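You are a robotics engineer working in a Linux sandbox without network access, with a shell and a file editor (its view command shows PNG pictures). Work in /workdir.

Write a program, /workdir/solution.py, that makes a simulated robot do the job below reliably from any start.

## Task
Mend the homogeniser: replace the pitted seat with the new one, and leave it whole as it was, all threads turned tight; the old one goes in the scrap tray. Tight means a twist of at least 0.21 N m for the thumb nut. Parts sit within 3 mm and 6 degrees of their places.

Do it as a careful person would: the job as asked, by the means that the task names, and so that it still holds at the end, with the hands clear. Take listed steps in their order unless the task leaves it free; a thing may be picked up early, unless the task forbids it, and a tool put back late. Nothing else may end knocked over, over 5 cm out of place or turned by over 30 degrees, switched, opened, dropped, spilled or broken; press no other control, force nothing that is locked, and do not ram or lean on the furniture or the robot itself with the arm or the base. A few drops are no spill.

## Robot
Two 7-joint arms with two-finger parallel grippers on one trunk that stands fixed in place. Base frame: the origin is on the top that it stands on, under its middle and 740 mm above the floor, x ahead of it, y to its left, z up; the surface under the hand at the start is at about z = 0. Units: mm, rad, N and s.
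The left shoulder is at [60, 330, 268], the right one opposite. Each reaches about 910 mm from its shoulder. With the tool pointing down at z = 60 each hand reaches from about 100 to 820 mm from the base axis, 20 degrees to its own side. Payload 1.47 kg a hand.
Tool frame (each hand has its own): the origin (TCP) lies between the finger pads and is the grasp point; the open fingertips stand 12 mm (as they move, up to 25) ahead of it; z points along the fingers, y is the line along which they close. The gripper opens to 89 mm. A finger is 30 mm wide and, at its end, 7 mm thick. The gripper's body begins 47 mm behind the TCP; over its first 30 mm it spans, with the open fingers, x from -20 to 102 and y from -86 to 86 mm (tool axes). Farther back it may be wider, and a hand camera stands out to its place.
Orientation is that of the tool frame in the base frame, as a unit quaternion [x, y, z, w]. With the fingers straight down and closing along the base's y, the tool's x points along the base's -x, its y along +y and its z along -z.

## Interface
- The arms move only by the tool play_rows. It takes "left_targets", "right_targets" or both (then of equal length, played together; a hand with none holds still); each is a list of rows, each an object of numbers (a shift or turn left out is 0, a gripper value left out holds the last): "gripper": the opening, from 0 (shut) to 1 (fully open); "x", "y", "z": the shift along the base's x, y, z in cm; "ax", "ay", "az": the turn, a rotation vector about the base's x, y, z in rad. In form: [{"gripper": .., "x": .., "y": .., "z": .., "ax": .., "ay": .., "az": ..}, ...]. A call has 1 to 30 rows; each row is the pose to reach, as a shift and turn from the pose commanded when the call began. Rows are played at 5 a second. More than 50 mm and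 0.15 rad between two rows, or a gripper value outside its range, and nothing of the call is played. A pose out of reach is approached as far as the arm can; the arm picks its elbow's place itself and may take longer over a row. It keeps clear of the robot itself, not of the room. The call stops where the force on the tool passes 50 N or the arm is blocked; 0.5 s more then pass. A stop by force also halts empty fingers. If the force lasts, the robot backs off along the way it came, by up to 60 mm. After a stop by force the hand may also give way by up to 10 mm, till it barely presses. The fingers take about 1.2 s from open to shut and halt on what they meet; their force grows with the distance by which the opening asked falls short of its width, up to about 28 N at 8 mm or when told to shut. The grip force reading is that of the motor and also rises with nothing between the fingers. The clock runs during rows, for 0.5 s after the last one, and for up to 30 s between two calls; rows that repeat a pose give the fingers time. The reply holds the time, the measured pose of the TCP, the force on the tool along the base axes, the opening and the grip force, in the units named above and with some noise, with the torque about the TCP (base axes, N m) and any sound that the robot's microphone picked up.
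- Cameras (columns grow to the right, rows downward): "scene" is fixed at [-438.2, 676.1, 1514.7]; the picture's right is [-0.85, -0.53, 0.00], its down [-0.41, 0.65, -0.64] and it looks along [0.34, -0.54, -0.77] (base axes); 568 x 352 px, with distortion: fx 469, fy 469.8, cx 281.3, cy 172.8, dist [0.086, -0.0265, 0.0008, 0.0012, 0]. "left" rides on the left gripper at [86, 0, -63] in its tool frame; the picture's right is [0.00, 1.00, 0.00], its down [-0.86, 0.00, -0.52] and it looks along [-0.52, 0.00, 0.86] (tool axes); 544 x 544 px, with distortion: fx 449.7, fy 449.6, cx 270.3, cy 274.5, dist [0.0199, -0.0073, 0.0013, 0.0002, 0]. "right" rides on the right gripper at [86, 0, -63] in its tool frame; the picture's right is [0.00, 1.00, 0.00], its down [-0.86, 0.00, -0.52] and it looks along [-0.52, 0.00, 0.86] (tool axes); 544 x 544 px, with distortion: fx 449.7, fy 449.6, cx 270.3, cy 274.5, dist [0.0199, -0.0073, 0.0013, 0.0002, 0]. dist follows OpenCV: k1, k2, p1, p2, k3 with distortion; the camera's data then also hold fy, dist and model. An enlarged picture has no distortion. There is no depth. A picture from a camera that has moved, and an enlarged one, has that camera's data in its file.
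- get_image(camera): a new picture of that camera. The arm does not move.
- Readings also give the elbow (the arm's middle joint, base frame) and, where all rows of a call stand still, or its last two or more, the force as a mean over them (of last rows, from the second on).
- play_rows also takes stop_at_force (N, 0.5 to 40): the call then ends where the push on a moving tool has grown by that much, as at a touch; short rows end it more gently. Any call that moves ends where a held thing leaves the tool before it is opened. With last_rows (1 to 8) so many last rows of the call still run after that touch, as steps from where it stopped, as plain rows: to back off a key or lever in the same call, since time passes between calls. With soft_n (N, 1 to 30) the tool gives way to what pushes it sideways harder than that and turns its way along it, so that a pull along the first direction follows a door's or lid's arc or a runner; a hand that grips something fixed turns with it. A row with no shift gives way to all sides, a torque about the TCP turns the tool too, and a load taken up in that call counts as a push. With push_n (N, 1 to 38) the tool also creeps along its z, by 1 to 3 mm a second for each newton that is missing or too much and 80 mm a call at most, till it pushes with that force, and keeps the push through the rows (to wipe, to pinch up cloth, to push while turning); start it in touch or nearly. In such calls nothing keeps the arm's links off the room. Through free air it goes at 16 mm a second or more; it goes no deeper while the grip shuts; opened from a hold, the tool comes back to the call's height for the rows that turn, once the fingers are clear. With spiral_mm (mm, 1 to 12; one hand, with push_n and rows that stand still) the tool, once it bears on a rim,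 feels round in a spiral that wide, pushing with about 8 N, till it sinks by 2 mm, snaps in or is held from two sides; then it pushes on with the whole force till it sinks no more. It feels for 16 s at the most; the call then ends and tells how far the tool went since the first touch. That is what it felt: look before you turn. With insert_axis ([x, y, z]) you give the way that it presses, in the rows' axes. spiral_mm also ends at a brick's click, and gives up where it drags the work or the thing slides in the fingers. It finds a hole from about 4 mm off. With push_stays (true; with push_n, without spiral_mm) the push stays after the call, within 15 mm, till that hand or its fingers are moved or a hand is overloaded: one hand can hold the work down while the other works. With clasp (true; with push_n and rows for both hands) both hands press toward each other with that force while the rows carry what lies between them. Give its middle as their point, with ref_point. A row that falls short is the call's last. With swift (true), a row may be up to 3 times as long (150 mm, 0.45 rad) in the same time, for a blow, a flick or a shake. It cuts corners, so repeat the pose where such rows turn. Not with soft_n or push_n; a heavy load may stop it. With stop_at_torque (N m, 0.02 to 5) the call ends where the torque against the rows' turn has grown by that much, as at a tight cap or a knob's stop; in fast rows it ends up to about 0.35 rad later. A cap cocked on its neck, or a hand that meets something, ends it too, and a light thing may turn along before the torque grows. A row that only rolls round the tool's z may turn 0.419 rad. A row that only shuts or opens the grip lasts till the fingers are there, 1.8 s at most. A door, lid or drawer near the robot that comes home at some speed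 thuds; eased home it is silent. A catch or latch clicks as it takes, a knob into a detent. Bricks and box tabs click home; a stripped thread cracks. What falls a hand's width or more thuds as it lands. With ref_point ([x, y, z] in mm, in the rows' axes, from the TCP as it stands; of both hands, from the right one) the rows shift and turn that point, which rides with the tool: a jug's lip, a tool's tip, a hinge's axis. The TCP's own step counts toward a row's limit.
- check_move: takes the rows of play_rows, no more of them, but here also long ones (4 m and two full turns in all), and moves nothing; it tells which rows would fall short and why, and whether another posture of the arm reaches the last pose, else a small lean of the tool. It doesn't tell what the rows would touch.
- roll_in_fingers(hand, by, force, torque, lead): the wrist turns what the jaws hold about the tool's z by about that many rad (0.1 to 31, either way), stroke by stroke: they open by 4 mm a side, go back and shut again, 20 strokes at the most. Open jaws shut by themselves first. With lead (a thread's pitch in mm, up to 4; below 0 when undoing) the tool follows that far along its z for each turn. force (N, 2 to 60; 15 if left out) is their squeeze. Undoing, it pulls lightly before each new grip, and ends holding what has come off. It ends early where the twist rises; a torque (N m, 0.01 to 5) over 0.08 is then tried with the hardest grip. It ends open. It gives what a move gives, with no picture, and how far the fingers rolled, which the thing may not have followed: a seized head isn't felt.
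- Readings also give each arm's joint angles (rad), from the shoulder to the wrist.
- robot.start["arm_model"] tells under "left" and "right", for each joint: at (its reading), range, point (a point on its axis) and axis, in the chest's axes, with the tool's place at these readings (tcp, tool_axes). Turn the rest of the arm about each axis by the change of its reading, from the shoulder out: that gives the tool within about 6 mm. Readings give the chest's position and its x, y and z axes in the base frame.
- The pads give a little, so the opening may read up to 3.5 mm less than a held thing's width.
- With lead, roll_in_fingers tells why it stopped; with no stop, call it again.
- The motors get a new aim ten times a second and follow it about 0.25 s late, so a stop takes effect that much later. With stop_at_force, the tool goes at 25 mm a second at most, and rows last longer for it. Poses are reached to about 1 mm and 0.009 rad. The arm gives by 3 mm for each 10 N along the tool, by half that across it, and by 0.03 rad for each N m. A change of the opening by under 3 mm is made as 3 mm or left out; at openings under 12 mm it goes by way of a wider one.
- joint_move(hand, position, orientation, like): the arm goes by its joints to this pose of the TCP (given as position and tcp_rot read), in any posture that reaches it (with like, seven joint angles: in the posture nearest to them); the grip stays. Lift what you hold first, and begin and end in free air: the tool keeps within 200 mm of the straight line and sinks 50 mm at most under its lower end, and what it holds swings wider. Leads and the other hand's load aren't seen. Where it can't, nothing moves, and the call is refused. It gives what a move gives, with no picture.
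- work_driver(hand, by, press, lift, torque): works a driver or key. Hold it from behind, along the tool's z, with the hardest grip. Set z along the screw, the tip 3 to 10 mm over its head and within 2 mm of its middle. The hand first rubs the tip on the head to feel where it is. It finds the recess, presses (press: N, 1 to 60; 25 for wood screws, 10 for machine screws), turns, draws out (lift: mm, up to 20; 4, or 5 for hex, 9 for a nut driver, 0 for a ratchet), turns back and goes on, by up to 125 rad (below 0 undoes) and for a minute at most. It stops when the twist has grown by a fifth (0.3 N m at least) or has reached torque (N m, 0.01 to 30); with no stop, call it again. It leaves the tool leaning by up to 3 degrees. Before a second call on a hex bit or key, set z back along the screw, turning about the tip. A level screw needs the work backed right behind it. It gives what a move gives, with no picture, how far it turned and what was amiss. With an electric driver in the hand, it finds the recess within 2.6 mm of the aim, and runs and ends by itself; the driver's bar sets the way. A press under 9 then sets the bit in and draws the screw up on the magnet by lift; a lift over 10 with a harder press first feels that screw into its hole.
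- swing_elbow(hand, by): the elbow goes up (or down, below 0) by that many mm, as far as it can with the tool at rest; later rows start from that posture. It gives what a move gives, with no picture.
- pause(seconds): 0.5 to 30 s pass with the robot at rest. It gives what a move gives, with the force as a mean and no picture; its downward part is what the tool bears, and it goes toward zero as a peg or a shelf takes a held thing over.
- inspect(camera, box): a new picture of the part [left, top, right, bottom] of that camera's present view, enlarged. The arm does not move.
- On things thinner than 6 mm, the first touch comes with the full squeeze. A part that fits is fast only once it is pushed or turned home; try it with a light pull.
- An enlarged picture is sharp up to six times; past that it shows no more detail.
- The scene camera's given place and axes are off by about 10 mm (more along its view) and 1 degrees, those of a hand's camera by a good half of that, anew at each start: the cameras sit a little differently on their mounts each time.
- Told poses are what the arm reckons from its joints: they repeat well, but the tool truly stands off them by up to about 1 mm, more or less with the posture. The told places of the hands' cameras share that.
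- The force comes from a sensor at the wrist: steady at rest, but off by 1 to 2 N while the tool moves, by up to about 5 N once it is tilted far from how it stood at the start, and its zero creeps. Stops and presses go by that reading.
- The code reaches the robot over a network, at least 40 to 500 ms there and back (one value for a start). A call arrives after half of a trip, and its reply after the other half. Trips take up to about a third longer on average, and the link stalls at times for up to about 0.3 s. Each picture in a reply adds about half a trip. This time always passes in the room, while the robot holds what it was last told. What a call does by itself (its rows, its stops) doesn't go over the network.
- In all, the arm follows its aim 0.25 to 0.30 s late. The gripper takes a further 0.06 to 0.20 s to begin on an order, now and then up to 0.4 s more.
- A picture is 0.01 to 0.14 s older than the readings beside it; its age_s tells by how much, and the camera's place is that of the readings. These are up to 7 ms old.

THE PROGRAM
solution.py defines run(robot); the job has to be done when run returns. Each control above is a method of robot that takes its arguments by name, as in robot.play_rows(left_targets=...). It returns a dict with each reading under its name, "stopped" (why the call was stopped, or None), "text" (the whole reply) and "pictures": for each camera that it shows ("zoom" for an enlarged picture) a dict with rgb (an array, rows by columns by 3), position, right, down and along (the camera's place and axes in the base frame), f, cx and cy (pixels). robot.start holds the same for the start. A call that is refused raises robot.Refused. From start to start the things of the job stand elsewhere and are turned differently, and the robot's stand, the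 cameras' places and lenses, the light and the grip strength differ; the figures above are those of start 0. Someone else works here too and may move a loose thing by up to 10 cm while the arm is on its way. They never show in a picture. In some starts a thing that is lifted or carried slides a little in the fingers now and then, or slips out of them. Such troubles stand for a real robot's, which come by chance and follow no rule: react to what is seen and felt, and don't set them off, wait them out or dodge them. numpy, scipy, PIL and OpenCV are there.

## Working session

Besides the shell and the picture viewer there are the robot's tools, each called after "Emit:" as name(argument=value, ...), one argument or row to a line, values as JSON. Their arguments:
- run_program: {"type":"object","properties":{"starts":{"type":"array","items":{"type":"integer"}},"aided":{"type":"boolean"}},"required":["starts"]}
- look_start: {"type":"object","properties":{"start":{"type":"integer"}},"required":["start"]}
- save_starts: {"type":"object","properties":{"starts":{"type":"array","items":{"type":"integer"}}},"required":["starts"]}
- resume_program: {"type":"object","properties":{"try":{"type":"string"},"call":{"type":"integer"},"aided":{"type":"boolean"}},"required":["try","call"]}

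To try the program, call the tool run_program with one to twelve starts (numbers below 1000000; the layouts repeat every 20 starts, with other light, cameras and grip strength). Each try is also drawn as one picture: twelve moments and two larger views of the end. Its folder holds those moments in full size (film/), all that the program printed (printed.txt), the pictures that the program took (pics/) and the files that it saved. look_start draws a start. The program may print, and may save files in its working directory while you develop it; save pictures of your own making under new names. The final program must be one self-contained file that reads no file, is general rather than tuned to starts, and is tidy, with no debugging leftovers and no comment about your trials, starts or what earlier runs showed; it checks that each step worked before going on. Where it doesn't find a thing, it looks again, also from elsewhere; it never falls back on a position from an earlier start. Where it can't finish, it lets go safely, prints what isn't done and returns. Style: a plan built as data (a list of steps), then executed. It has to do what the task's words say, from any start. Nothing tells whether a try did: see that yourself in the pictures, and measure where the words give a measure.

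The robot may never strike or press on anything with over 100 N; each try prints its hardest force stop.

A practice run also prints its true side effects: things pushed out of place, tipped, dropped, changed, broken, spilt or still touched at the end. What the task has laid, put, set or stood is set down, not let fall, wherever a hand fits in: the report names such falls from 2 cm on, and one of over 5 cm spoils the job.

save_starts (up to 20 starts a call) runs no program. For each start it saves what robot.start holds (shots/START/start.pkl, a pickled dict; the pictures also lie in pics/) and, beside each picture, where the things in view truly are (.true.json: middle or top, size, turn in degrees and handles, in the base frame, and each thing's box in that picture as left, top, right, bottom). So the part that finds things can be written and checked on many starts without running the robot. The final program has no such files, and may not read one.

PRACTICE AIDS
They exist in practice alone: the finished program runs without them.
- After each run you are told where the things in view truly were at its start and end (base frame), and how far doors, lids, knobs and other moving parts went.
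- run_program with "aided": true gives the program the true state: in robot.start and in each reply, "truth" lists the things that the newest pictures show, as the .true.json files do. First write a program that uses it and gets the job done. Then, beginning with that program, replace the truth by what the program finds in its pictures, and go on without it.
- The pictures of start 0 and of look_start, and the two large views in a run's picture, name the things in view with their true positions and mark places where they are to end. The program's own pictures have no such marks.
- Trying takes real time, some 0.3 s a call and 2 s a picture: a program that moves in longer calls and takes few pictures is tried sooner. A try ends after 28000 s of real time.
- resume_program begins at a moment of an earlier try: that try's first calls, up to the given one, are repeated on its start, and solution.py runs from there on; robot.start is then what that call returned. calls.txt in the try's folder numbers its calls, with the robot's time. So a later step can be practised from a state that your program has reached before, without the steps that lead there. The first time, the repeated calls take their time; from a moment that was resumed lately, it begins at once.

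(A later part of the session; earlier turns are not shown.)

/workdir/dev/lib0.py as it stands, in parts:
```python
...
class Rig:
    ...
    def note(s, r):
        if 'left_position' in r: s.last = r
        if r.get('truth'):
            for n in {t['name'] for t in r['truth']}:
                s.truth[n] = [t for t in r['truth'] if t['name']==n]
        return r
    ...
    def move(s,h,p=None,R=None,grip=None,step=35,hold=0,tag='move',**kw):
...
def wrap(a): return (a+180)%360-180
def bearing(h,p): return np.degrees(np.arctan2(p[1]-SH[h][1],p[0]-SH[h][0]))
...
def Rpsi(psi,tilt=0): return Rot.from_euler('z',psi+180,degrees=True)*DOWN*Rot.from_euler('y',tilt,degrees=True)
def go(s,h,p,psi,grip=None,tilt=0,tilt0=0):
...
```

```bash
cd /workdir; python3 - <<'E'
import pickle,numpy as np,cv2
from PIL import Image
outs=[]
for s in (0,1,9,7):
    p=pickle.load(open(f'shots/{s}/start.pkl','rb'))['pictures']['scene']
    R=np.array([p['right'],p['down'],p['along']]);K=np.array([[p['f'],0,p['cx']],[0,p['fy'],p['cy']],[0,0,1]])
    im=cv2.resize(p['rgb'],None,fx=1.5,fy=1.5)
    def pr(P):
        c=(np.array(P,float)-p['position'])@R.T
        return cv2.projectPoints(c.reshape(-1,3),np.zeros(3),np.zeros(3),K,p['dist'])[0].reshape(-1,2)*1.5
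    for y in range(-800,1001,200):
        q=pr([[x,y,0] for x in range(-100,701,50)]).astype(int); cv2.polylines(im,[q],False,(255,0,0),1); cv2.putText(im,str(y),tuple(q[4]),0,.4,(255,255,0))
    for x in (-100,100,300,500,700):
        q=pr([[x,y,0] for y in range(-800,1001,50)]).astype(int); cv2.polylines(im,[q],False,(0,0,255),1)
    for y in (600,800,1000,1200):
        q=pr([[x,y,-740] for x in range(-300,701,50)]).astype(int); cv2.polylines(im,[q],False,(0,255,0),1); cv2.putText(im,str(y),tuple(q[8]),0,.4,(0,255,0))
    outs.append(im)
Image.fromarray(np.vstack([np.hstack(outs[:2]),np.hstack(outs[2:])])).save('pics/a.png')
E
```

```text
(no output)
```

View /workdir/pics/a.png

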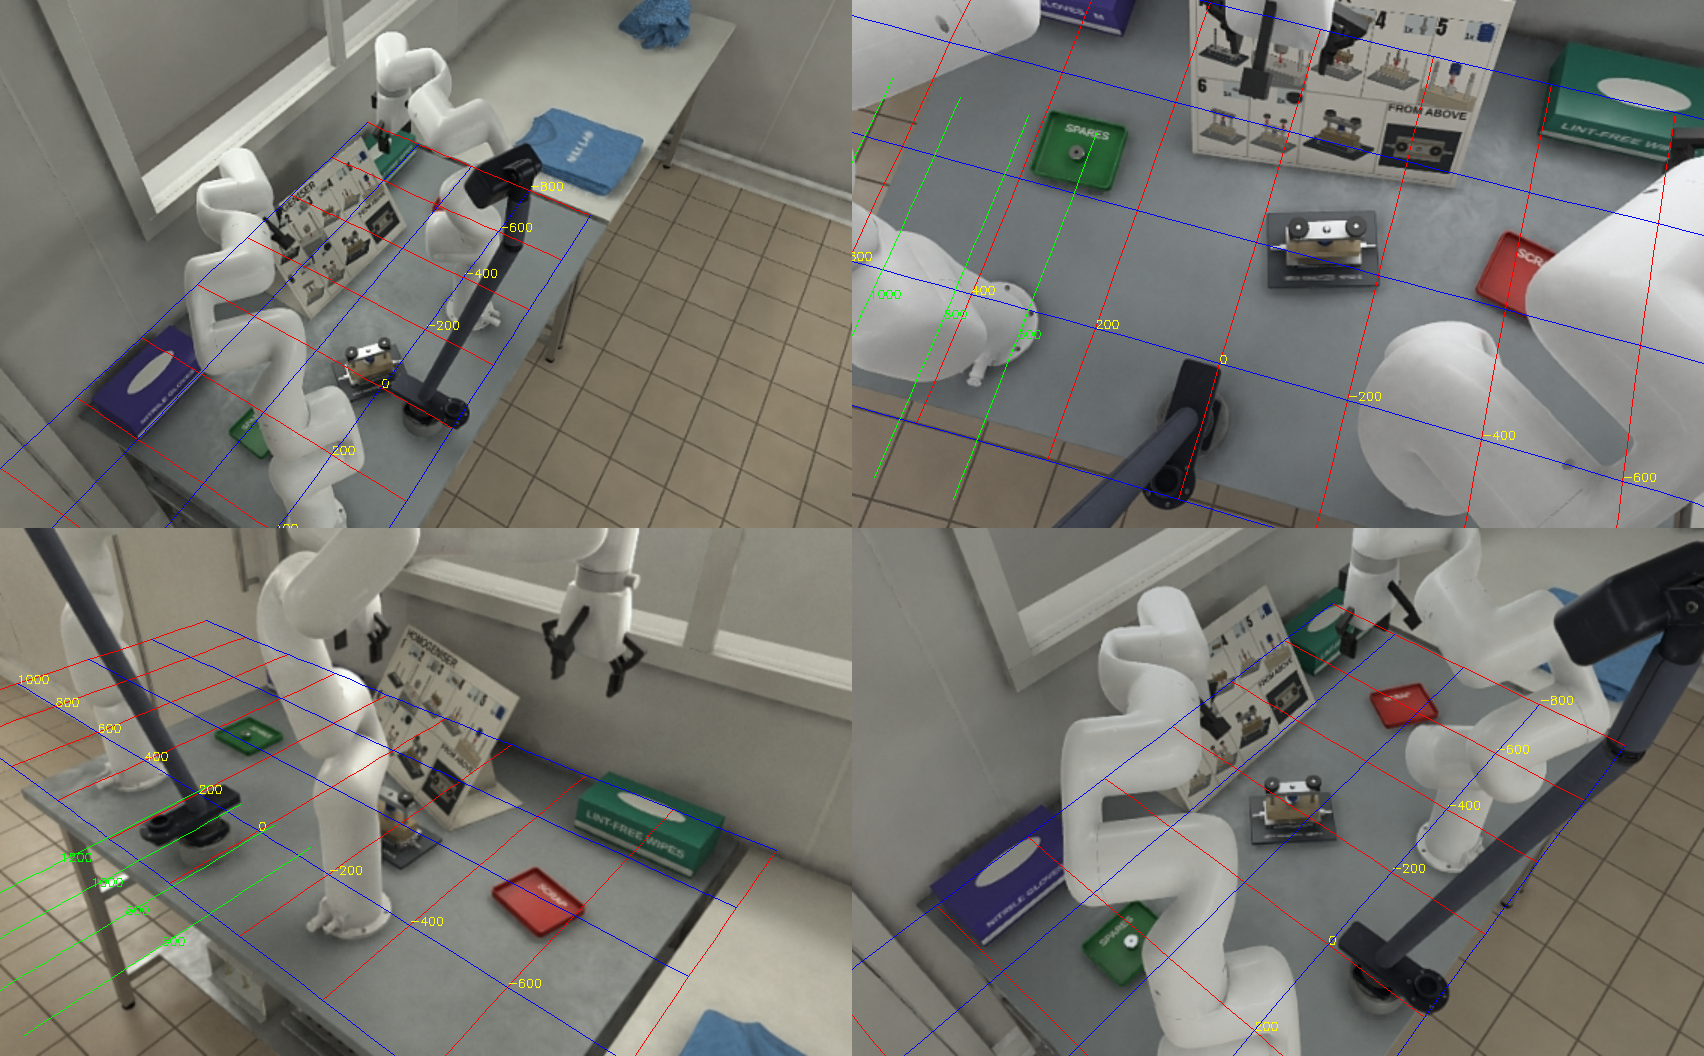

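```bash
cd /workdir; cat > dev/e6.py <<'E'
def run(robot):
    g = Rig(robot); log=[]
    def shot(h,tag,box=None):
        r = g.note(robot.get_image(camera=h) if box is None else robot.inspect(camera=h,box=box))
        log.append(dict(tag=tag,hand=h,pic=r['pictures'][h if box is None else 'zoom'],read={k:v for k,v in g.last.items() if k not in('pictures','truth','text')},truth=dict(g.truth),keys=list(r.keys())))
    B = np.array(g.truth['homogeniser block'][0]['centre']); yaw = g.truth['homogeniser block'][0]['yaw']
    for h,s in (('left',1),('right',-1)):
        p=g.cmd[h][0]
        g.move(h,[min(p[0],380),p[1],420],tag='go')
    for h,s in (('left',1),('right',-1)):
        g.go(h,[330,470*s,420],0,tilt=25)
        shot(h,'survey')
    for h,s in (('left',1),('right',-1)):
        g.go(h,[300,130*s,420],0,tilt=25,tilt0=25)
        shot(h,'survey')
        psi=min((yaw,yaw+180),key=lambda a:abs(wrap(a-bearing(h,B))))
        g.go(h,[B[0],B[1],330],psi,tilt0=25)
        for d,z in ((-70,220),(70,220),(0,220),(0,175)):
            g.go(h,[B[0],B[1],z],psi+d)
            shot(h,'cal')
        print(h,psi,g.last[h+'_joint angles'],g.last[h+'_elbow'])
        def chk(p,ps,tag):
            p0,R0=g.cmd[h]; d=np.array(p)-p0; rv=(Rpsi(ps)*R0.inv()).as_rotvec()
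            r=robot.check_move(**{h+'_targets':[dict(x=d[0]/10,y=d[1]/10,z=d[2]/10,ax=rv[0],ay=rv[1],az=rv[2],gripper=0.62)]})
            print(tag,r['text'][:300].replace('\n','|'),list(r.keys()))
        chk([B[0],B[1],55],psi,'seat')
        u=np.array([np.cos(np.radians(yaw)),np.sin(np.radians(yaw)),0])
        for sg in (1,-1):
            for d in (-90,90): chk(B*[1,1,0]+sg*40*u+[0,0,133],psi+d,f'nut{sg} {d}')
        g.go(h,[B[0],B[1],330],psi)
        g.go(h,[260,500*s,400],40*s)
    pickle.dump(log,open('log.pkl','wb'))
E
cat dev/lib0.py dev/e6.py > solution.py
```

```text
(no output)
```

Emit:
run_program(
  starts=[17,10,12,15,5,9,14,3],
  aided=true,
)

```text
start 17: the program ran to its end; ended at 60 s after 44 calls; force stops 0; side effects: none; picture: runs/009_start17/film.png
truly, at the start (base frame, mm): homogeniser block middle [124.0, -27.0, 61.0], turned -92.0 degrees; valve guide middle [124.0, -27.0, 44.0], turned -92.0 degrees; valve plunger middle [124.0, -27.0, 77.0], turned -92.0 degrees; valve spring middle [124.0, -27.0, 82.0], turned -92.0 degrees; yoke middle [124.0, -27.0, 100.0], turned -92.0 degrees; thumb nut middle [125.0, 13.0, 114.0], turned -92.0 degrees; thumb nut middle [123.0, -67.0, 114.0], turned -92.0 degrees; scrap top [343.0, -158.0, 4.0], turned -113.0 degrees; leaflet middle [537.0, 259.0, 133.0], turned -102.0 degrees; scrap tray middle [343.0, -158.0, 9.0], turned -113.0 degrees; wipes pack middle [585.0, -270.0, 38.0], turned -90.0 degrees
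truly, at the end (base frame, mm): homogeniser block middle [124.0, -27.0, 61.0], turned -92.0 degrees; valve guide middle [124.0, -27.0, 44.0], turned -92.0 degrees; valve plunger middle [124.0, -27.0, 77.0], turned -92.0 degrees; valve spring middle [124.0, -27.0, 82.0], turned -92.0 degrees; yoke middle [124.0, -27.0, 100.0], turned -92.0 degrees; thumb nut middle [125.0, 13.0, 114.0], turned -92.0 degrees; thumb nut middle [123.0, -67.0, 114.0], turned -92.0 degrees; scrap top [343.0, -158.0, 4.0], turned -113.0 degrees; folded blue t-shirt middle [99.0, -662.0, 29.0], turned -89.0 degrees
left -92.0 [0.36, -0.522, 0.965, 2.478, 0.499, 1.04, -0.618] [-68.0, 332.0, 537.0]
seat every row is in reach ['stopped', 'text', 'every row is in reach', 'truth', 'pictures']
nut1 -90 every row is in reach ['stopped', 'text', 'every row is in reach', 'truth', 'pictures']
nut1 90 every row is in reach ['stopped', 'text', 'every row is in reach', 'truth', 'pictures']
nut-1 -90 every row is in reach ['stopped', 'text', 'every row is in reach', 'truth', 'pictures']
nut-1 90 every row is in reach ['stopped', 'text', 'every row is in reach', 'truth', 'pictures']
right 88.0 [0.74, -0.59, 0.59, 2.648, 0.37, 1.035, -0.487] [-53.1, -394.0, 536.0]
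seat every row is in reach ['stopped', 'text', 'every row is in reach', 'truth', 'pictures']
nut1 -90 every row is in reach ['stopped', 'text', 'every row is in reach', 'truth', 'pictures']
nut1 90 every row is in reach ['stopped', 'text', 'every row is in reach', 'truth', 'pictures']
nut-1 -90 every row is in reach ['stopped', 'text', 'every row is in reach', 'truth', 'pictures']
nut-1 90 every row is in reach ['stopped', 'text', 'every row is in reach', 'truth', 'pictures']

start 10: the program ran to its end; ended at 79 s after 44 calls; force stops 0; side effects: none; picture: runs/009_start10/film.png
truly, at the start (base frame, mm): homogeniser block middle [233.0, -235.0, 61.0], turned -96.0 degrees; new seat middle [298.0, 318.0, 13.0], turned -90.0 degrees; valve guide middle [233.0, -236.0, 44.0], turned -96.0 degrees; valve plunger middle [233.0, -235.0, 77.0], turned -96.0 degrees; yoke middle [234.0, -235.0, 100.0], turned -96.0 degrees; thumb nut middle [237.0, -196.0, 114.0], turned -96.0 degrees; thumb nut middle [229.0, -275.0, 114.0], turned -96.0 degrees; scrap top [314.0, -484.0, 4.0], turned -108.0 degrees; leaflet middle [475.0, -123.0, 133.0], turned -99.0 degrees; scrap tray middle [314.0, -484.0, 9.0], turned -108.0 degrees; wipes pack middle [585.0, -570.0, 38.0], turned -90.0 degrees
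truly, at the end (base frame, mm): homogeniser block middle [233.0, -235.0, 61.0], turned -96.0 degrees; new seat middle [298.0, 318.0, 13.0], turned -90.0 degrees; valve guide middle [233.0, -236.0, 44.0], turned -96.0 degrees; valve plunger middle [233.0, -235.0, 77.0], turned -96.0 degrees; valve spring middle [234.0, -235.0, 82.0], turned -96.0 degrees; yoke middle [234.0, -235.0, 100.0], turned -96.0 degrees; thumb nut middle [237.0, -196.0, 114.0], turned -96.0 degrees; thumb nut middle [229.0, -275.0, 114.0], turned -96.0 degrees; scrap top [314.0, -484.0, 4.0], turned -108.0 degrees; scrap tray middle [314.0, -484.0, 9.0], turned -108.0 degrees; spares tray middle [306.0, 318.0, 9.0], turned -90.0 degrees
left -96.0 [-1.108, -0.702, 2.114, 1.562, 0.625, 1.239, -0.778] [7.1, 122.0, 473.9]
seat every row is in reach ['stopped', 'text', 'every row is in reach', 'truth', 'pictures']
nut1 -90 every row is in reach ['stopped', 'text', 'every row is in reach', 'truth', 'pictures']
nut1 90 every row is in reach ['stopped', 'text', 'every row is in reach', 'truth', 'pictures']
nut-1 -90 every row is in reach ['stopped', 'text', 'every row is in reach', 'truth', 'pictures']
nut-1 90 every row is in reach ['stopped', 'text', 'every row is in reach', 'truth', 'pictures']
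right 84.0 [0.429, -1.047, 0.073, 2.948, 0.063, 1.243, -1.019] [-148.0, -421.3, 460.0]
seat every row is in reach ['stopped', 'text', 'every row is in reach', 'truth', 'pictures']
nut1 -90 every row is in reach ['stopped', 'text', 'every row is in reach', 'truth', 'pictures']
nut1 90 every row is in reach ['stopped', 'text', 'every row is in reach', 'truth', 'pictures']
nut-1 -90 every row is in reach ['stopped', 'text', 'every row is in reach', 'truth', 'pictures']
nut-1 90 every row is in reach ['stopped', 'text', 'every row is in reach', 'truth', 'pictures']

start 12: the program ran to its end; ended at 62 s after 45 calls; force stops 0; side effects: none; picture: runs/009_start12/film.png
truly, at the start (base frame, mm): homogeniser block middle [166.0, 18.0, 61.0], turned -135.0 degrees; valve guide middle [166.0, 18.0, 44.0], turned -135.0 degrees; valve plunger middle [166.0, 18.0, 77.0], turned -135.0 degrees; valve spring middle [166.0, 18.0, 82.0], turned -135.0 degrees; yoke middle [166.0, 18.0, 100.0], turned -135.0 degrees; thumb nut middle [194.0, 46.0, 114.0], turned -135.0 degrees; thumb nut middle [137.0, -11.0, 114.0], turned -135.0 degrees; leaflet middle [455.0, -293.0, 133.0], turned -99.0 degrees; glove pack middle [585.0, 270.0, 38.0], turned -90.0 degrees
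truly, at the end (base frame, mm): homogeniser block middle [166.0, 18.0, 61.0], turned -135.0 degrees; new seat middle [307.0, 192.0, 13.0], turned -94.0 degrees; valve guide middle [166.0, 18.0, 44.0], turned -135.0 degrees; valve plunger middle [166.0, 18.0, 77.0], turned -135.0 degrees; yoke middle [166.0, 18.0, 100.0], turned -135.0 degrees; thumb nut middle [194.0, 46.0, 114.0], turned -135.0 degrees; thumb nut middle [137.0, -11.0, 114.0], turned -135.0 degrees; scrap tray middle [293.0, -630.0, 9.0], turned -69.0 degrees; leaflet middle [455.0, -293.0, 133.0], turned -99.0 degrees
left -135.0 [0.382, -0.6, 0.806, 2.581, 0.487, 1.056, -1.517] [-79.8, 345.1, 529.9]
seat every row is in reach ['stopped', 'text', 'every row is in reach', 'truth', 'pictures']
nut1 -90 every row is in reach ['stopped', 'text', 'every row is in reach', 'truth', 'pictures']
nut1 90 every row is in reach ['stopped', 'text', 'every row is in reach', 'truth', 'pictures']
nut-1 -90 every row is in reach ['stopped', 'text', 'every row is in reach', 'truth', 'pictures']
nut-1 90 every row is in reach ['stopped', 'text', 'every row is in reach', 'truth', 'pictures']
right 45.0 [0.237, -0.522, 0.969, 2.473, 0.494, 1.042, 0.087] [-67.0, -316.0, 537.1]
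seat every row is in reach ['stopped', 'text', 'every row is in reach', 'truth', 'pictures']
nut1 -90 every row is in reach ['stopped', 'text', 'every row is in reach', 'truth', 'pictures']
nut1 90 every row is in reach ['stopped', 'text', 'every row is in reach', 'truth', 'pictures']
nut-1 -90 every row is in reach ['stopped', 'text', 'every row is in reach', 'truth', 'pictures']
nut-1 90 every row is in reach ['stopped', 'text', 'every row is in reach', 'truth', 'pictures']

start 15: the program ran to its end; ended at 71 s after 45 calls; force stops 0; side effects: none; picture: runs/009_start15/film.png
truly, at the start (base frame, mm): homogeniser block middle [160.0, 135.0, 61.0], turned -120.0 degrees; new seat middle [272.0, 615.0, 13.0], turned -90.0 degrees; valve guide middle [160.0, 135.0, 44.0], turned -120.0 degrees; valve plunger middle [160.0, 135.0, 77.0], turned -120.0 degrees; valve spring middle [160.0, 135.0, 82.0], turned -120.0 degrees; yoke middle [160.0, 135.0, 100.0], turned -120.0 degrees; thumb nut middle [180.0, 170.0, 114.0], turned -120.0 degrees; thumb nut middle [140.0, 100.0, 114.0], turned -120.0 degrees; scrap top [331.0, -265.0, 4.0], turned -93.0 degrees; leaflet middle [497.0, 261.0, 133.0], turned -81.0 degrees; spares tray middle [280.0, 615.0, 9.0], turned -90.0 degrees; glove pack middle [585.0, 670.0, 38.0], turned -90.0 degrees; wipes pack middle [585.0, -270.0, 38.0], turned -90.0 degrees; scrap tray middle [331.0, -265.0, 9.0], turned -93.0 degrees
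truly, at the end (base frame, mm): homogeniser block middle [160.0, 135.0, 61.0], turned -120.0 degrees; new seat middle [272.0, 615.0, 13.0], turned -90.0 degrees; valve guide middle [160.0, 135.0, 44.0], turned -120.0 degrees; valve plunger middle [160.0, 135.0, 77.0], turned -120.0 degrees; valve spring middle [160.0, 135.0, 82.0], turned -120.0 degrees; yoke middle [160.0, 135.0, 100.0], turned -120.0 degrees; thumb nut middle [180.0, 170.0, 114.0], turned -120.0 degrees; thumb nut middle [140.0, 100.0, 114.0], turned -120.0 degrees; scrap top [331.0, -265.0, 4.0], turned -93.0 degrees; folded blue t-shirt middle [99.0, -662.0, 29.0], turned -89.0 degrees; folded blue t-shirt middle [106.0, -659.0, 9.0], turned -91.0 degrees; scrap tray middle [331.0, -265.0, 9.0], turned -93.0 degrees; spares tray middle [280.0, 615.0, 9.0], turned -90.0 degrees
left -120.0 [0.977, -0.927, 0.113, 2.899, 0.099, 1.168, -1.089] [-57.9, 495.0, 486.1]
seat every row is in reach ['stopped', 'text', 'every row is in reach', 'truth', 'pictures']
nut1 -90 every row is in reach ['stopped', 'text', 'every row is in reach', 'truth', 'pictures']
nut1 90 every row is in reach ['stopped', 'text', 'every row is in reach', 'truth', 'pictures']
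nut-1 -90 every row is in reach ['stopped', 'text', 'every row is in reach', 'truth', 'pictures']
nut-1 90 every row is in reach ['stopped', 'text', 'every row is in reach', 'truth', 'pictures']
57.7 go r p=[159.7, 135.2, 220.4] e=[-70.78  -0.01  -0.41] F=[0.0, -0.4, 0.1] T=[0.07, 0.0, -0.02] gap=88.8 gf=0.0  ['right hand out of reach, approached as far as the arm can: row 16 (row 16: the arm would meet the other arm; short by 0.0 mm and 0.087 rad)']
right 60.0 [-0.665, -0.188, 1.979, 2.101, 0.211, 0.976, 0.522] [29.9, -244.9, 551.8]
seat every row is in reach ['stopped', 'text', 'every row is in reach', 'truth', 'pictures']
nut1 -90 every row is in reach ['stopped', 'text', 'every row is in reach', 'truth', 'pictures']
nut1 90 every row is in reach ['stopped', 'text', 'every row is in reach', 'truth', 'pictures']
nut-1 -90 every row is in reach ['stopped', 'text', 'every row is in reach', 'truth', 'pictures']
nut-1 90 right hand would fall short: row 1 (row 1: the arm would meet the other arm; short by 4.0 mm and 0.087 rad; no clear posture reaches the last pose from here; it does with the tool turned by [-0.157, 0.209, 0.0] rad about the base axes) ['stopped', 'text', 'right hand would fall short', 'truth', 'pictures']
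65.9 go r p=[159.6, 134.4, 190.6] e=[-141.1    0.     0. ] F=[-0.3, -0.1, 0.3] T=[0.02, -0.05, -0.01] gap=88.8 gf=0.0  ['right hand out of reach, approached as far as the arm can: row 1 (row 1: the arm would meet the other arm; short by 16.0 mm and 0.0 rad)']

start 5: the program ran to its end; ended at 66 s after 45 calls; force stops 0; side effects: none; picture: runs/009_start5/film.png
truly, at the start (base frame, mm): homogeniser block middle [184.0, 57.0, 61.0], turned -148.0 degrees; new seat middle [387.0, 200.0, 13.0], turned -108.0 degrees; valve guide middle [184.0, 57.0, 44.0], turned -148.0 degrees; valve plunger middle [184.0, 57.0, 77.0], turned -148.0 degrees; valve spring middle [184.0, 57.0, 82.0], turned -148.0 degrees; yoke middle [184.0, 57.0, 100.0], turned -147.0 degrees; thumb nut middle [218.0, 79.0, 114.0], turned -148.0 degrees; thumb nut middle [150.0, 36.0, 114.0], turned -148.0 degrees; scrap top [334.0, -519.0, 4.0], turned -59.0 degrees; leaflet middle [589.0, -225.0, 133.0], turned -87.0 degrees; spares tray middle [394.0, 198.0, 9.0], turned -108.0 degrees
truly, at the end (base frame, mm): homogeniser block middle [184.0, 57.0, 61.0], turned -148.0 degrees; new seat middle [387.0, 200.0, 13.0], turned -108.0 degrees; valve guide middle [184.0, 57.0, 44.0], turned -148.0 degrees; valve plunger middle [184.0, 57.0, 77.0], turned -148.0 degrees; valve spring middle [184.0, 57.0, 82.0], turned -148.0 degrees; yoke middle [184.0, 57.0, 100.0], turned -147.0 degrees; thumb nut middle [218.0, 79.0, 114.0], turned -148.0 degrees; thumb nut middle [150.0, 36.0, 114.0], turned -148.0 degrees; scrap top [334.0, -519.0, 4.0], turned -59.0 degrees; scrap tray middle [334.0, -519.0, 9.0], turned -59.0 degrees
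left -148.0 [0.782, -0.569, 0.351, 2.688, 0.218, 1.004, -1.62] [-34.9, 399.0, 541.9]
seat every row is in reach ['stopped', 'text', 'every row is in reach', 'truth', 'pictures']
nut1 -90 every row is in reach ['stopped', 'text', 'every row is in reach', 'truth', 'pictures']
nut1 90 every row is in reach ['stopped', 'text', 'every row is in reach', 'truth', 'pictures']
nut-1 -90 every row is in reach ['stopped', 'text', 'every row is in reach', 'truth', 'pictures']
nut-1 90 every row is in reach ['stopped', 'text', 'every row is in reach', 'truth', 'pictures']
right 32.0 [-0.028, -0.426, 1.211, 2.334, 0.471, 1.023, 0.333] [-43.0, -278.0, 541.9]
seat every row is in reach ['stopped', 'text', 'every row is in reach', 'truth', 'pictures']
nut1 -90 every row is in reach ['stopped', 'text', 'every row is in reach', 'truth', 'pictures']
nut1 90 every row is in reach ['stopped', 'text', 'every row is in reach', 'truth', 'pictures']
nut-1 -90 every row is in reach ['stopped', 'text', 'every row is in reach', 'truth', 'pictures']
nut-1 90 every row is in reach ['stopped', 'text', 'every row is in reach', 'truth', 'pictures']

start 9: the program ran to its end; ended at 75 s after 44 calls; force stops 0; side effects: none; picture: runs/009_start9/film.png
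truly, at the start (base frame, mm): homogeniser block middle [256.0, -240.0, 61.0], turned -93.0 degrees; new seat middle [312.0, 273.0, 13.0], turned -90.0 degrees; valve guide middle [256.0, -240.0, 44.0], turned -93.0 degrees; valve plunger middle [256.0, -240.0, 77.0], turned -93.0 degrees; valve spring middle [256.0, -240.0, 82.0], turned -93.0 degrees; yoke middle [256.0, -240.0, 100.0], turned -92.0 degrees; thumb nut middle [254.0, -280.0, 114.0], turned -93.0 degrees; scrap top [283.0, -561.0, 4.0], turned -106.0 degrees; leaflet middle [503.0, -150.0, 133.0], turned -110.0 degrees; scrap tray middle [283.0, -561.0, 9.0], turned -106.0 degrees; wipes pack middle [585.0, -620.0, 38.0], turned -90.0 degrees; spares tray middle [320.0, 272.0, 9.0], turned -90.0 degrees
truly, at the end (base frame, mm): homogeniser block middle [256.0, -240.0, 61.0], turned -93.0 degrees; valve guide middle [256.0, -240.0, 44.0], turned -93.0 degrees; valve plunger middle [256.0, -240.0, 77.0], turned -93.0 degrees; valve spring middle [256.0, -240.0, 82.0], turned -93.0 degrees; yoke middle [256.0, -240.0, 100.0], turned -92.0 degrees; thumb nut middle [258.0, -200.0, 114.0], turned -93.0 degrees; thumb nut middle [254.0, -280.0, 114.0], turned -93.0 degrees; scrap top [283.0, -561.0, 4.0], turned -106.0 degrees; scrap tray middle [283.0, -561.0, 9.0], turned -106.0 degrees
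left -93.0 [-1.164, -0.761, 2.093, 1.496, 0.677, 1.278, -0.773] [14.0, 108.9, 462.0]
seat every row is in reach ['stopped', 'text', 'every row is in reach', 'truth', 'pictures']
nut1 -90 every row is in reach ['stopped', 'text', 'every row is in reach', 'truth', 'pictures']
nut1 90 every row is in reach ['stopped', 'text', 'every row is in reach', 'truth', 'pictures']
nut-1 -90 every row is in reach ['stopped', 'text', 'every row is in reach', 'truth', 'pictures']
nut-1 90 every row is in reach ['stopped', 'text', 'every row is in reach', 'truth', 'pictures']
right 87.0 [0.398, -0.944, 0.03, 2.911, 0.026, 1.175, -1.114] [-131.0, -407.9, 482.2]
seat every row is in reach ['stopped', 'text', 'every row is in reach', 'truth', 'pictures']
nut1 -90 every row is in reach ['stopped', 'text', 'every row is in reach', 'truth', 'pictures']
nut1 90 every row is in reach ['stopped', 'text', 'every row is in reach', 'truth', 'pictures']
nut-1 -90 every row is in reach ['stopped', 'text', 'every row is in reach', 'truth', 'pictures']
nut-1 90 every row is in reach ['stopped', 'text', 'every row is in reach', 'truth', 'pictures']

start 14: the program ran to its end; ended at 65 s after 45 calls; force stops 0; side effects: none; picture: runs/009_start14/film.png
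truly, at the start (base frame, mm): homogeniser block middle [361.0, 216.0, 61.0], turned -65.0 degrees; new seat middle [333.0, 449.0, 13.0], turned -86.0 degrees; valve guide middle [361.0, 216.0, 44.0], turned -65.0 degrees; valve plunger middle [361.0, 216.0, 77.0], turned -65.0 degrees; valve spring middle [361.0, 216.0, 82.0], turned -65.0 degrees; yoke middle [361.0, 216.0, 100.0], turned -65.0 degrees; thumb nut middle [344.0, 252.0, 114.0], turned -65.0 degrees; thumb nut middle [378.0, 179.0, 114.0], turned -65.0 degrees; leaflet middle [581.0, -11.0, 133.0], turned -94.0 degrees; spares tray middle [341.0, 450.0, 9.0], turned -86.0 degrees
truly, at the end (base frame, mm): homogeniser block middle [361.0, 216.0, 61.0], turned -65.0 degrees; new seat middle [333.0, 449.0, 13.0], turned -86.0 degrees; valve guide middle [361.0, 216.0, 44.0], turned -65.0 degrees; valve plunger middle [361.0, 216.0, 77.0], turned -65.0 degrees; valve spring middle [361.0, 216.0, 82.0], turned -65.0 degrees; yoke middle [361.0, 216.0, 100.0], turned -65.0 degrees; thumb nut middle [344.0, 252.0, 114.0], turned -65.0 degrees; thumb nut middle [378.0, 179.0, 114.0], turned -65.0 degrees; scrap top [312.0, -304.0, 4.0], turned -81.0 degrees; spares tray middle [341.0, 450.0, 9.0], turned -86.0 degrees; scrap tray middle [312.0, -304.0, 9.0], turned -81.0 degrees
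left -65.0 [-0.363, -0.571, 0.688, 2.608, 0.407, 1.035, -1.11] [-44.0, 254.9, 537.1]
seat every row is in reach ['stopped', 'text', 'every row is in reach', 'truth', 'pictures']
nut1 -90 every row is in reach ['stopped', 'text', 'every row is in reach', 'truth', 'pictures']
nut1 90 every row is in reach ['stopped', 'text', 'every row is in reach', 'truth', 'pictures']
nut-1 -90 every row is in reach ['stopped', 'text', 'every row is in reach', 'truth', 'pictures']
nut-1 90 every row is in reach ['stopped', 'text', 'every row is in reach', 'truth', 'pictures']
right 115.0 [-1.456, -0.773, 2.215, 1.381, 0.621, 1.29, -1.278] [76.0, -99.0, 456.0]
seat every row is in reach ['stopped', 'text', 'every row is in reach', 'truth', 'pictures']
nut1 -90 every row is in reach ['stopped', 'text', 'every row is in reach', 'truth', 'pictures']
nut1 90 every row is in reach ['stopped', 'text', 'every row is in reach', 'truth', 'pictures']
nut-1 -90 every row is in reach ['stopped', 'text', 'every row is in reach', 'truth', 'pictures']
nut-1 90 every row is in reach ['stopped', 'text', 'every row is in reach', 'truth', 'pictures']

start 3: the program ran to its end; ended at 65 s after 45 calls; force stops 0; side effects: none; picture: runs/009_start3/film.png
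truly, at the start (base frame, mm): homogeniser block middle [334.0, -244.0, 61.0], turned -123.0 degrees; new seat middle [349.0, 235.0, 13.0], turned -88.0 degrees; valve guide middle [334.0, -244.0, 44.0], turned -123.0 degrees; valve plunger middle [334.0, -244.0, 77.0], turned -123.0 degrees; yoke middle [334.0, -244.0, 100.0], turned -123.0 degrees; thumb nut middle [356.0, -211.0, 114.0], turned -123.0 degrees; thumb nut middle [312.0, -277.0, 114.0], turned -123.0 degrees; scrap top [372.0, -533.0, 4.0], turned -64.0 degrees; leaflet middle [583.0, -127.0, 133.0], turned -98.0 degrees; scrap tray middle [372.0, -533.0, 9.0], turned -64.0 degrees; spares tray middle [357.0, 235.0, 9.0], turned -88.0 degrees
truly, at the end (base frame, mm): homogeniser block middle [334.0, -244.0, 61.0], turned -123.0 degrees; new seat middle [349.0, 235.0, 13.0], turned -88.0 degrees; valve guide middle [334.0, -244.0, 44.0], turned -123.0 degrees; valve plunger middle [334.0, -244.0, 77.0], turned -123.0 degrees; valve spring middle [334.0, -244.0, 82.0], turned -123.0 degrees; yoke middle [334.0, -244.0, 100.0], turned -123.0 degrees; thumb nut middle [356.0, -211.0, 114.0], turned -123.0 degrees; thumb nut middle [312.0, -277.0, 114.0], turned -123.0 degrees; scrap top [372.0, -533.0, 4.0], turned -64.0 degrees; scrap tray middle [372.0, -533.0, 9.0], turned -64.0 degrees
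left -123.0 [-1.45, -0.81, 2.244, 1.297, 0.625, 1.321, -1.344] [72.9, 91.9, 446.0]
seat every row is in reach ['stopped', 'text', 'every row is in reach', 'truth', 'pictures']
nut1 -90 every row is in reach ['stopped', 'text', 'every row is in reach', 'truth', 'pictures']
nut1 90 every row is in reach ['stopped', 'text', 'every row is in reach', 'truth', 'pictures']
nut-1 -90 every row is in reach ['stopped', 'text', 'every row is in reach', 'truth', 'pictures']
nut-1 90 every row is in reach ['stopped', 'text', 'every row is in reach', 'truth', 'pictures']
right 57.0 [0.328, -0.588, -0.023, 2.726, -0.017, 1.005, -0.675] [-52.0, -368.8, 540.8]
seat every row is in reach ['stopped', 'text', 'every row is in reach', 'truth', 'pictures']
nut1 -90 every row is in reach ['stopped', 'text', 'every row is in reach', 'truth', 'pictures']
nut1 90 every row is in reach ['stopped', 'text', 'every row is in reach', 'truth', 'pictures']
nut-1 -90 every row is in reach ['stopped', 'text', 'every row is in reach', 'truth', 'pictures']
nut-1 90 every row is in reach ['stopped', 'text', 'every row is in reach', 'truth', 'pictures']
```

```bash
cd /workdir; ls runs; ls runs/*start17; cat runs/*start17/printed.txt
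```

```text
002_start19
003_start6
004_start6
005_start6
006_start6
007_start6
008_start6
009_start10
009_start12
009_start14
009_start15
009_start17
009_start3
009_start5
009_start9
calls.txt
film
film.png
log.pkl
pics
printed.txt
solution.py
left -92.0 [0.36, -0.522, 0.965, 2.478, 0.499, 1.04, -0.618] [-68.0, 332.0, 537.0]
seat every row is in reach ['stopped', 'text', 'every row is in reach', 'truth', 'pictures']
nut1 -90 every row is in reach ['stopped', 'text', 'every row is in reach', 'truth', 'pictures']
nut1 90 every row is in reach ['stopped', 'text', 'every row is in reach', 'truth', 'pictures']
nut-1 -90 every row is in reach ['stopped', 'text', 'every row is in reach', 'truth', 'pictures']
nut-1 90 every row is in reach ['stopped', 'text', 'every row is in reach', 'truth', 'pictures']
right 88.0 [0.74, -0.59, 0.59, 2.648, 0.37, 1.035, -0.487] [-53.1, -394.0, 536.0]
seat every row is in reach ['stopped', 'text', 'every row is in reach', 'truth', 'pictures']
nut1 -90 every row is in reach ['stopped', 'text', 'every row is in reach', 'truth', 'pictures']
nut1 90 every row is in reach ['stopped', 'text', 'every row is in reach', 'truth', 'pictures']
nut-1 -90 every row is in reach ['stopped', 'text', 'every row is in reach', 'truth', 'pictures']
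nut-1 90 every row is in reach ['stopped', 'text', 'every row is in reach', 'truth', 'pictures']
```

```bash
cd /workdir; python3 - <<'E'
import pickle,numpy as np,cv2,glob
from PIL import Image
rows=[]
for s in (17,10,12,15,5,3):
    L=pickle.load(open(f'runs/009_start{s}/log.pkl','rb'))
    ims=[e['pic']['rgb'] for e in L if e['tag']=='survey']; ims=[ims[0],ims[2],ims[3],ims[1]]
    c=[e['pic']['rgb'] for e in L if e['tag']=='cal']
    rows.append(np.hstack([cv2.resize(i,(280,280),interpolation=cv2.INTER_AREA) for i in ims+[c[0],c[6]]]))
Image.fromarray(np.vstack(rows)).save('pics/a.png')
print(L[0]['keys'])
E
```

```text
['stopped', 'text', 'taken', 'truth', 'pictures']
```

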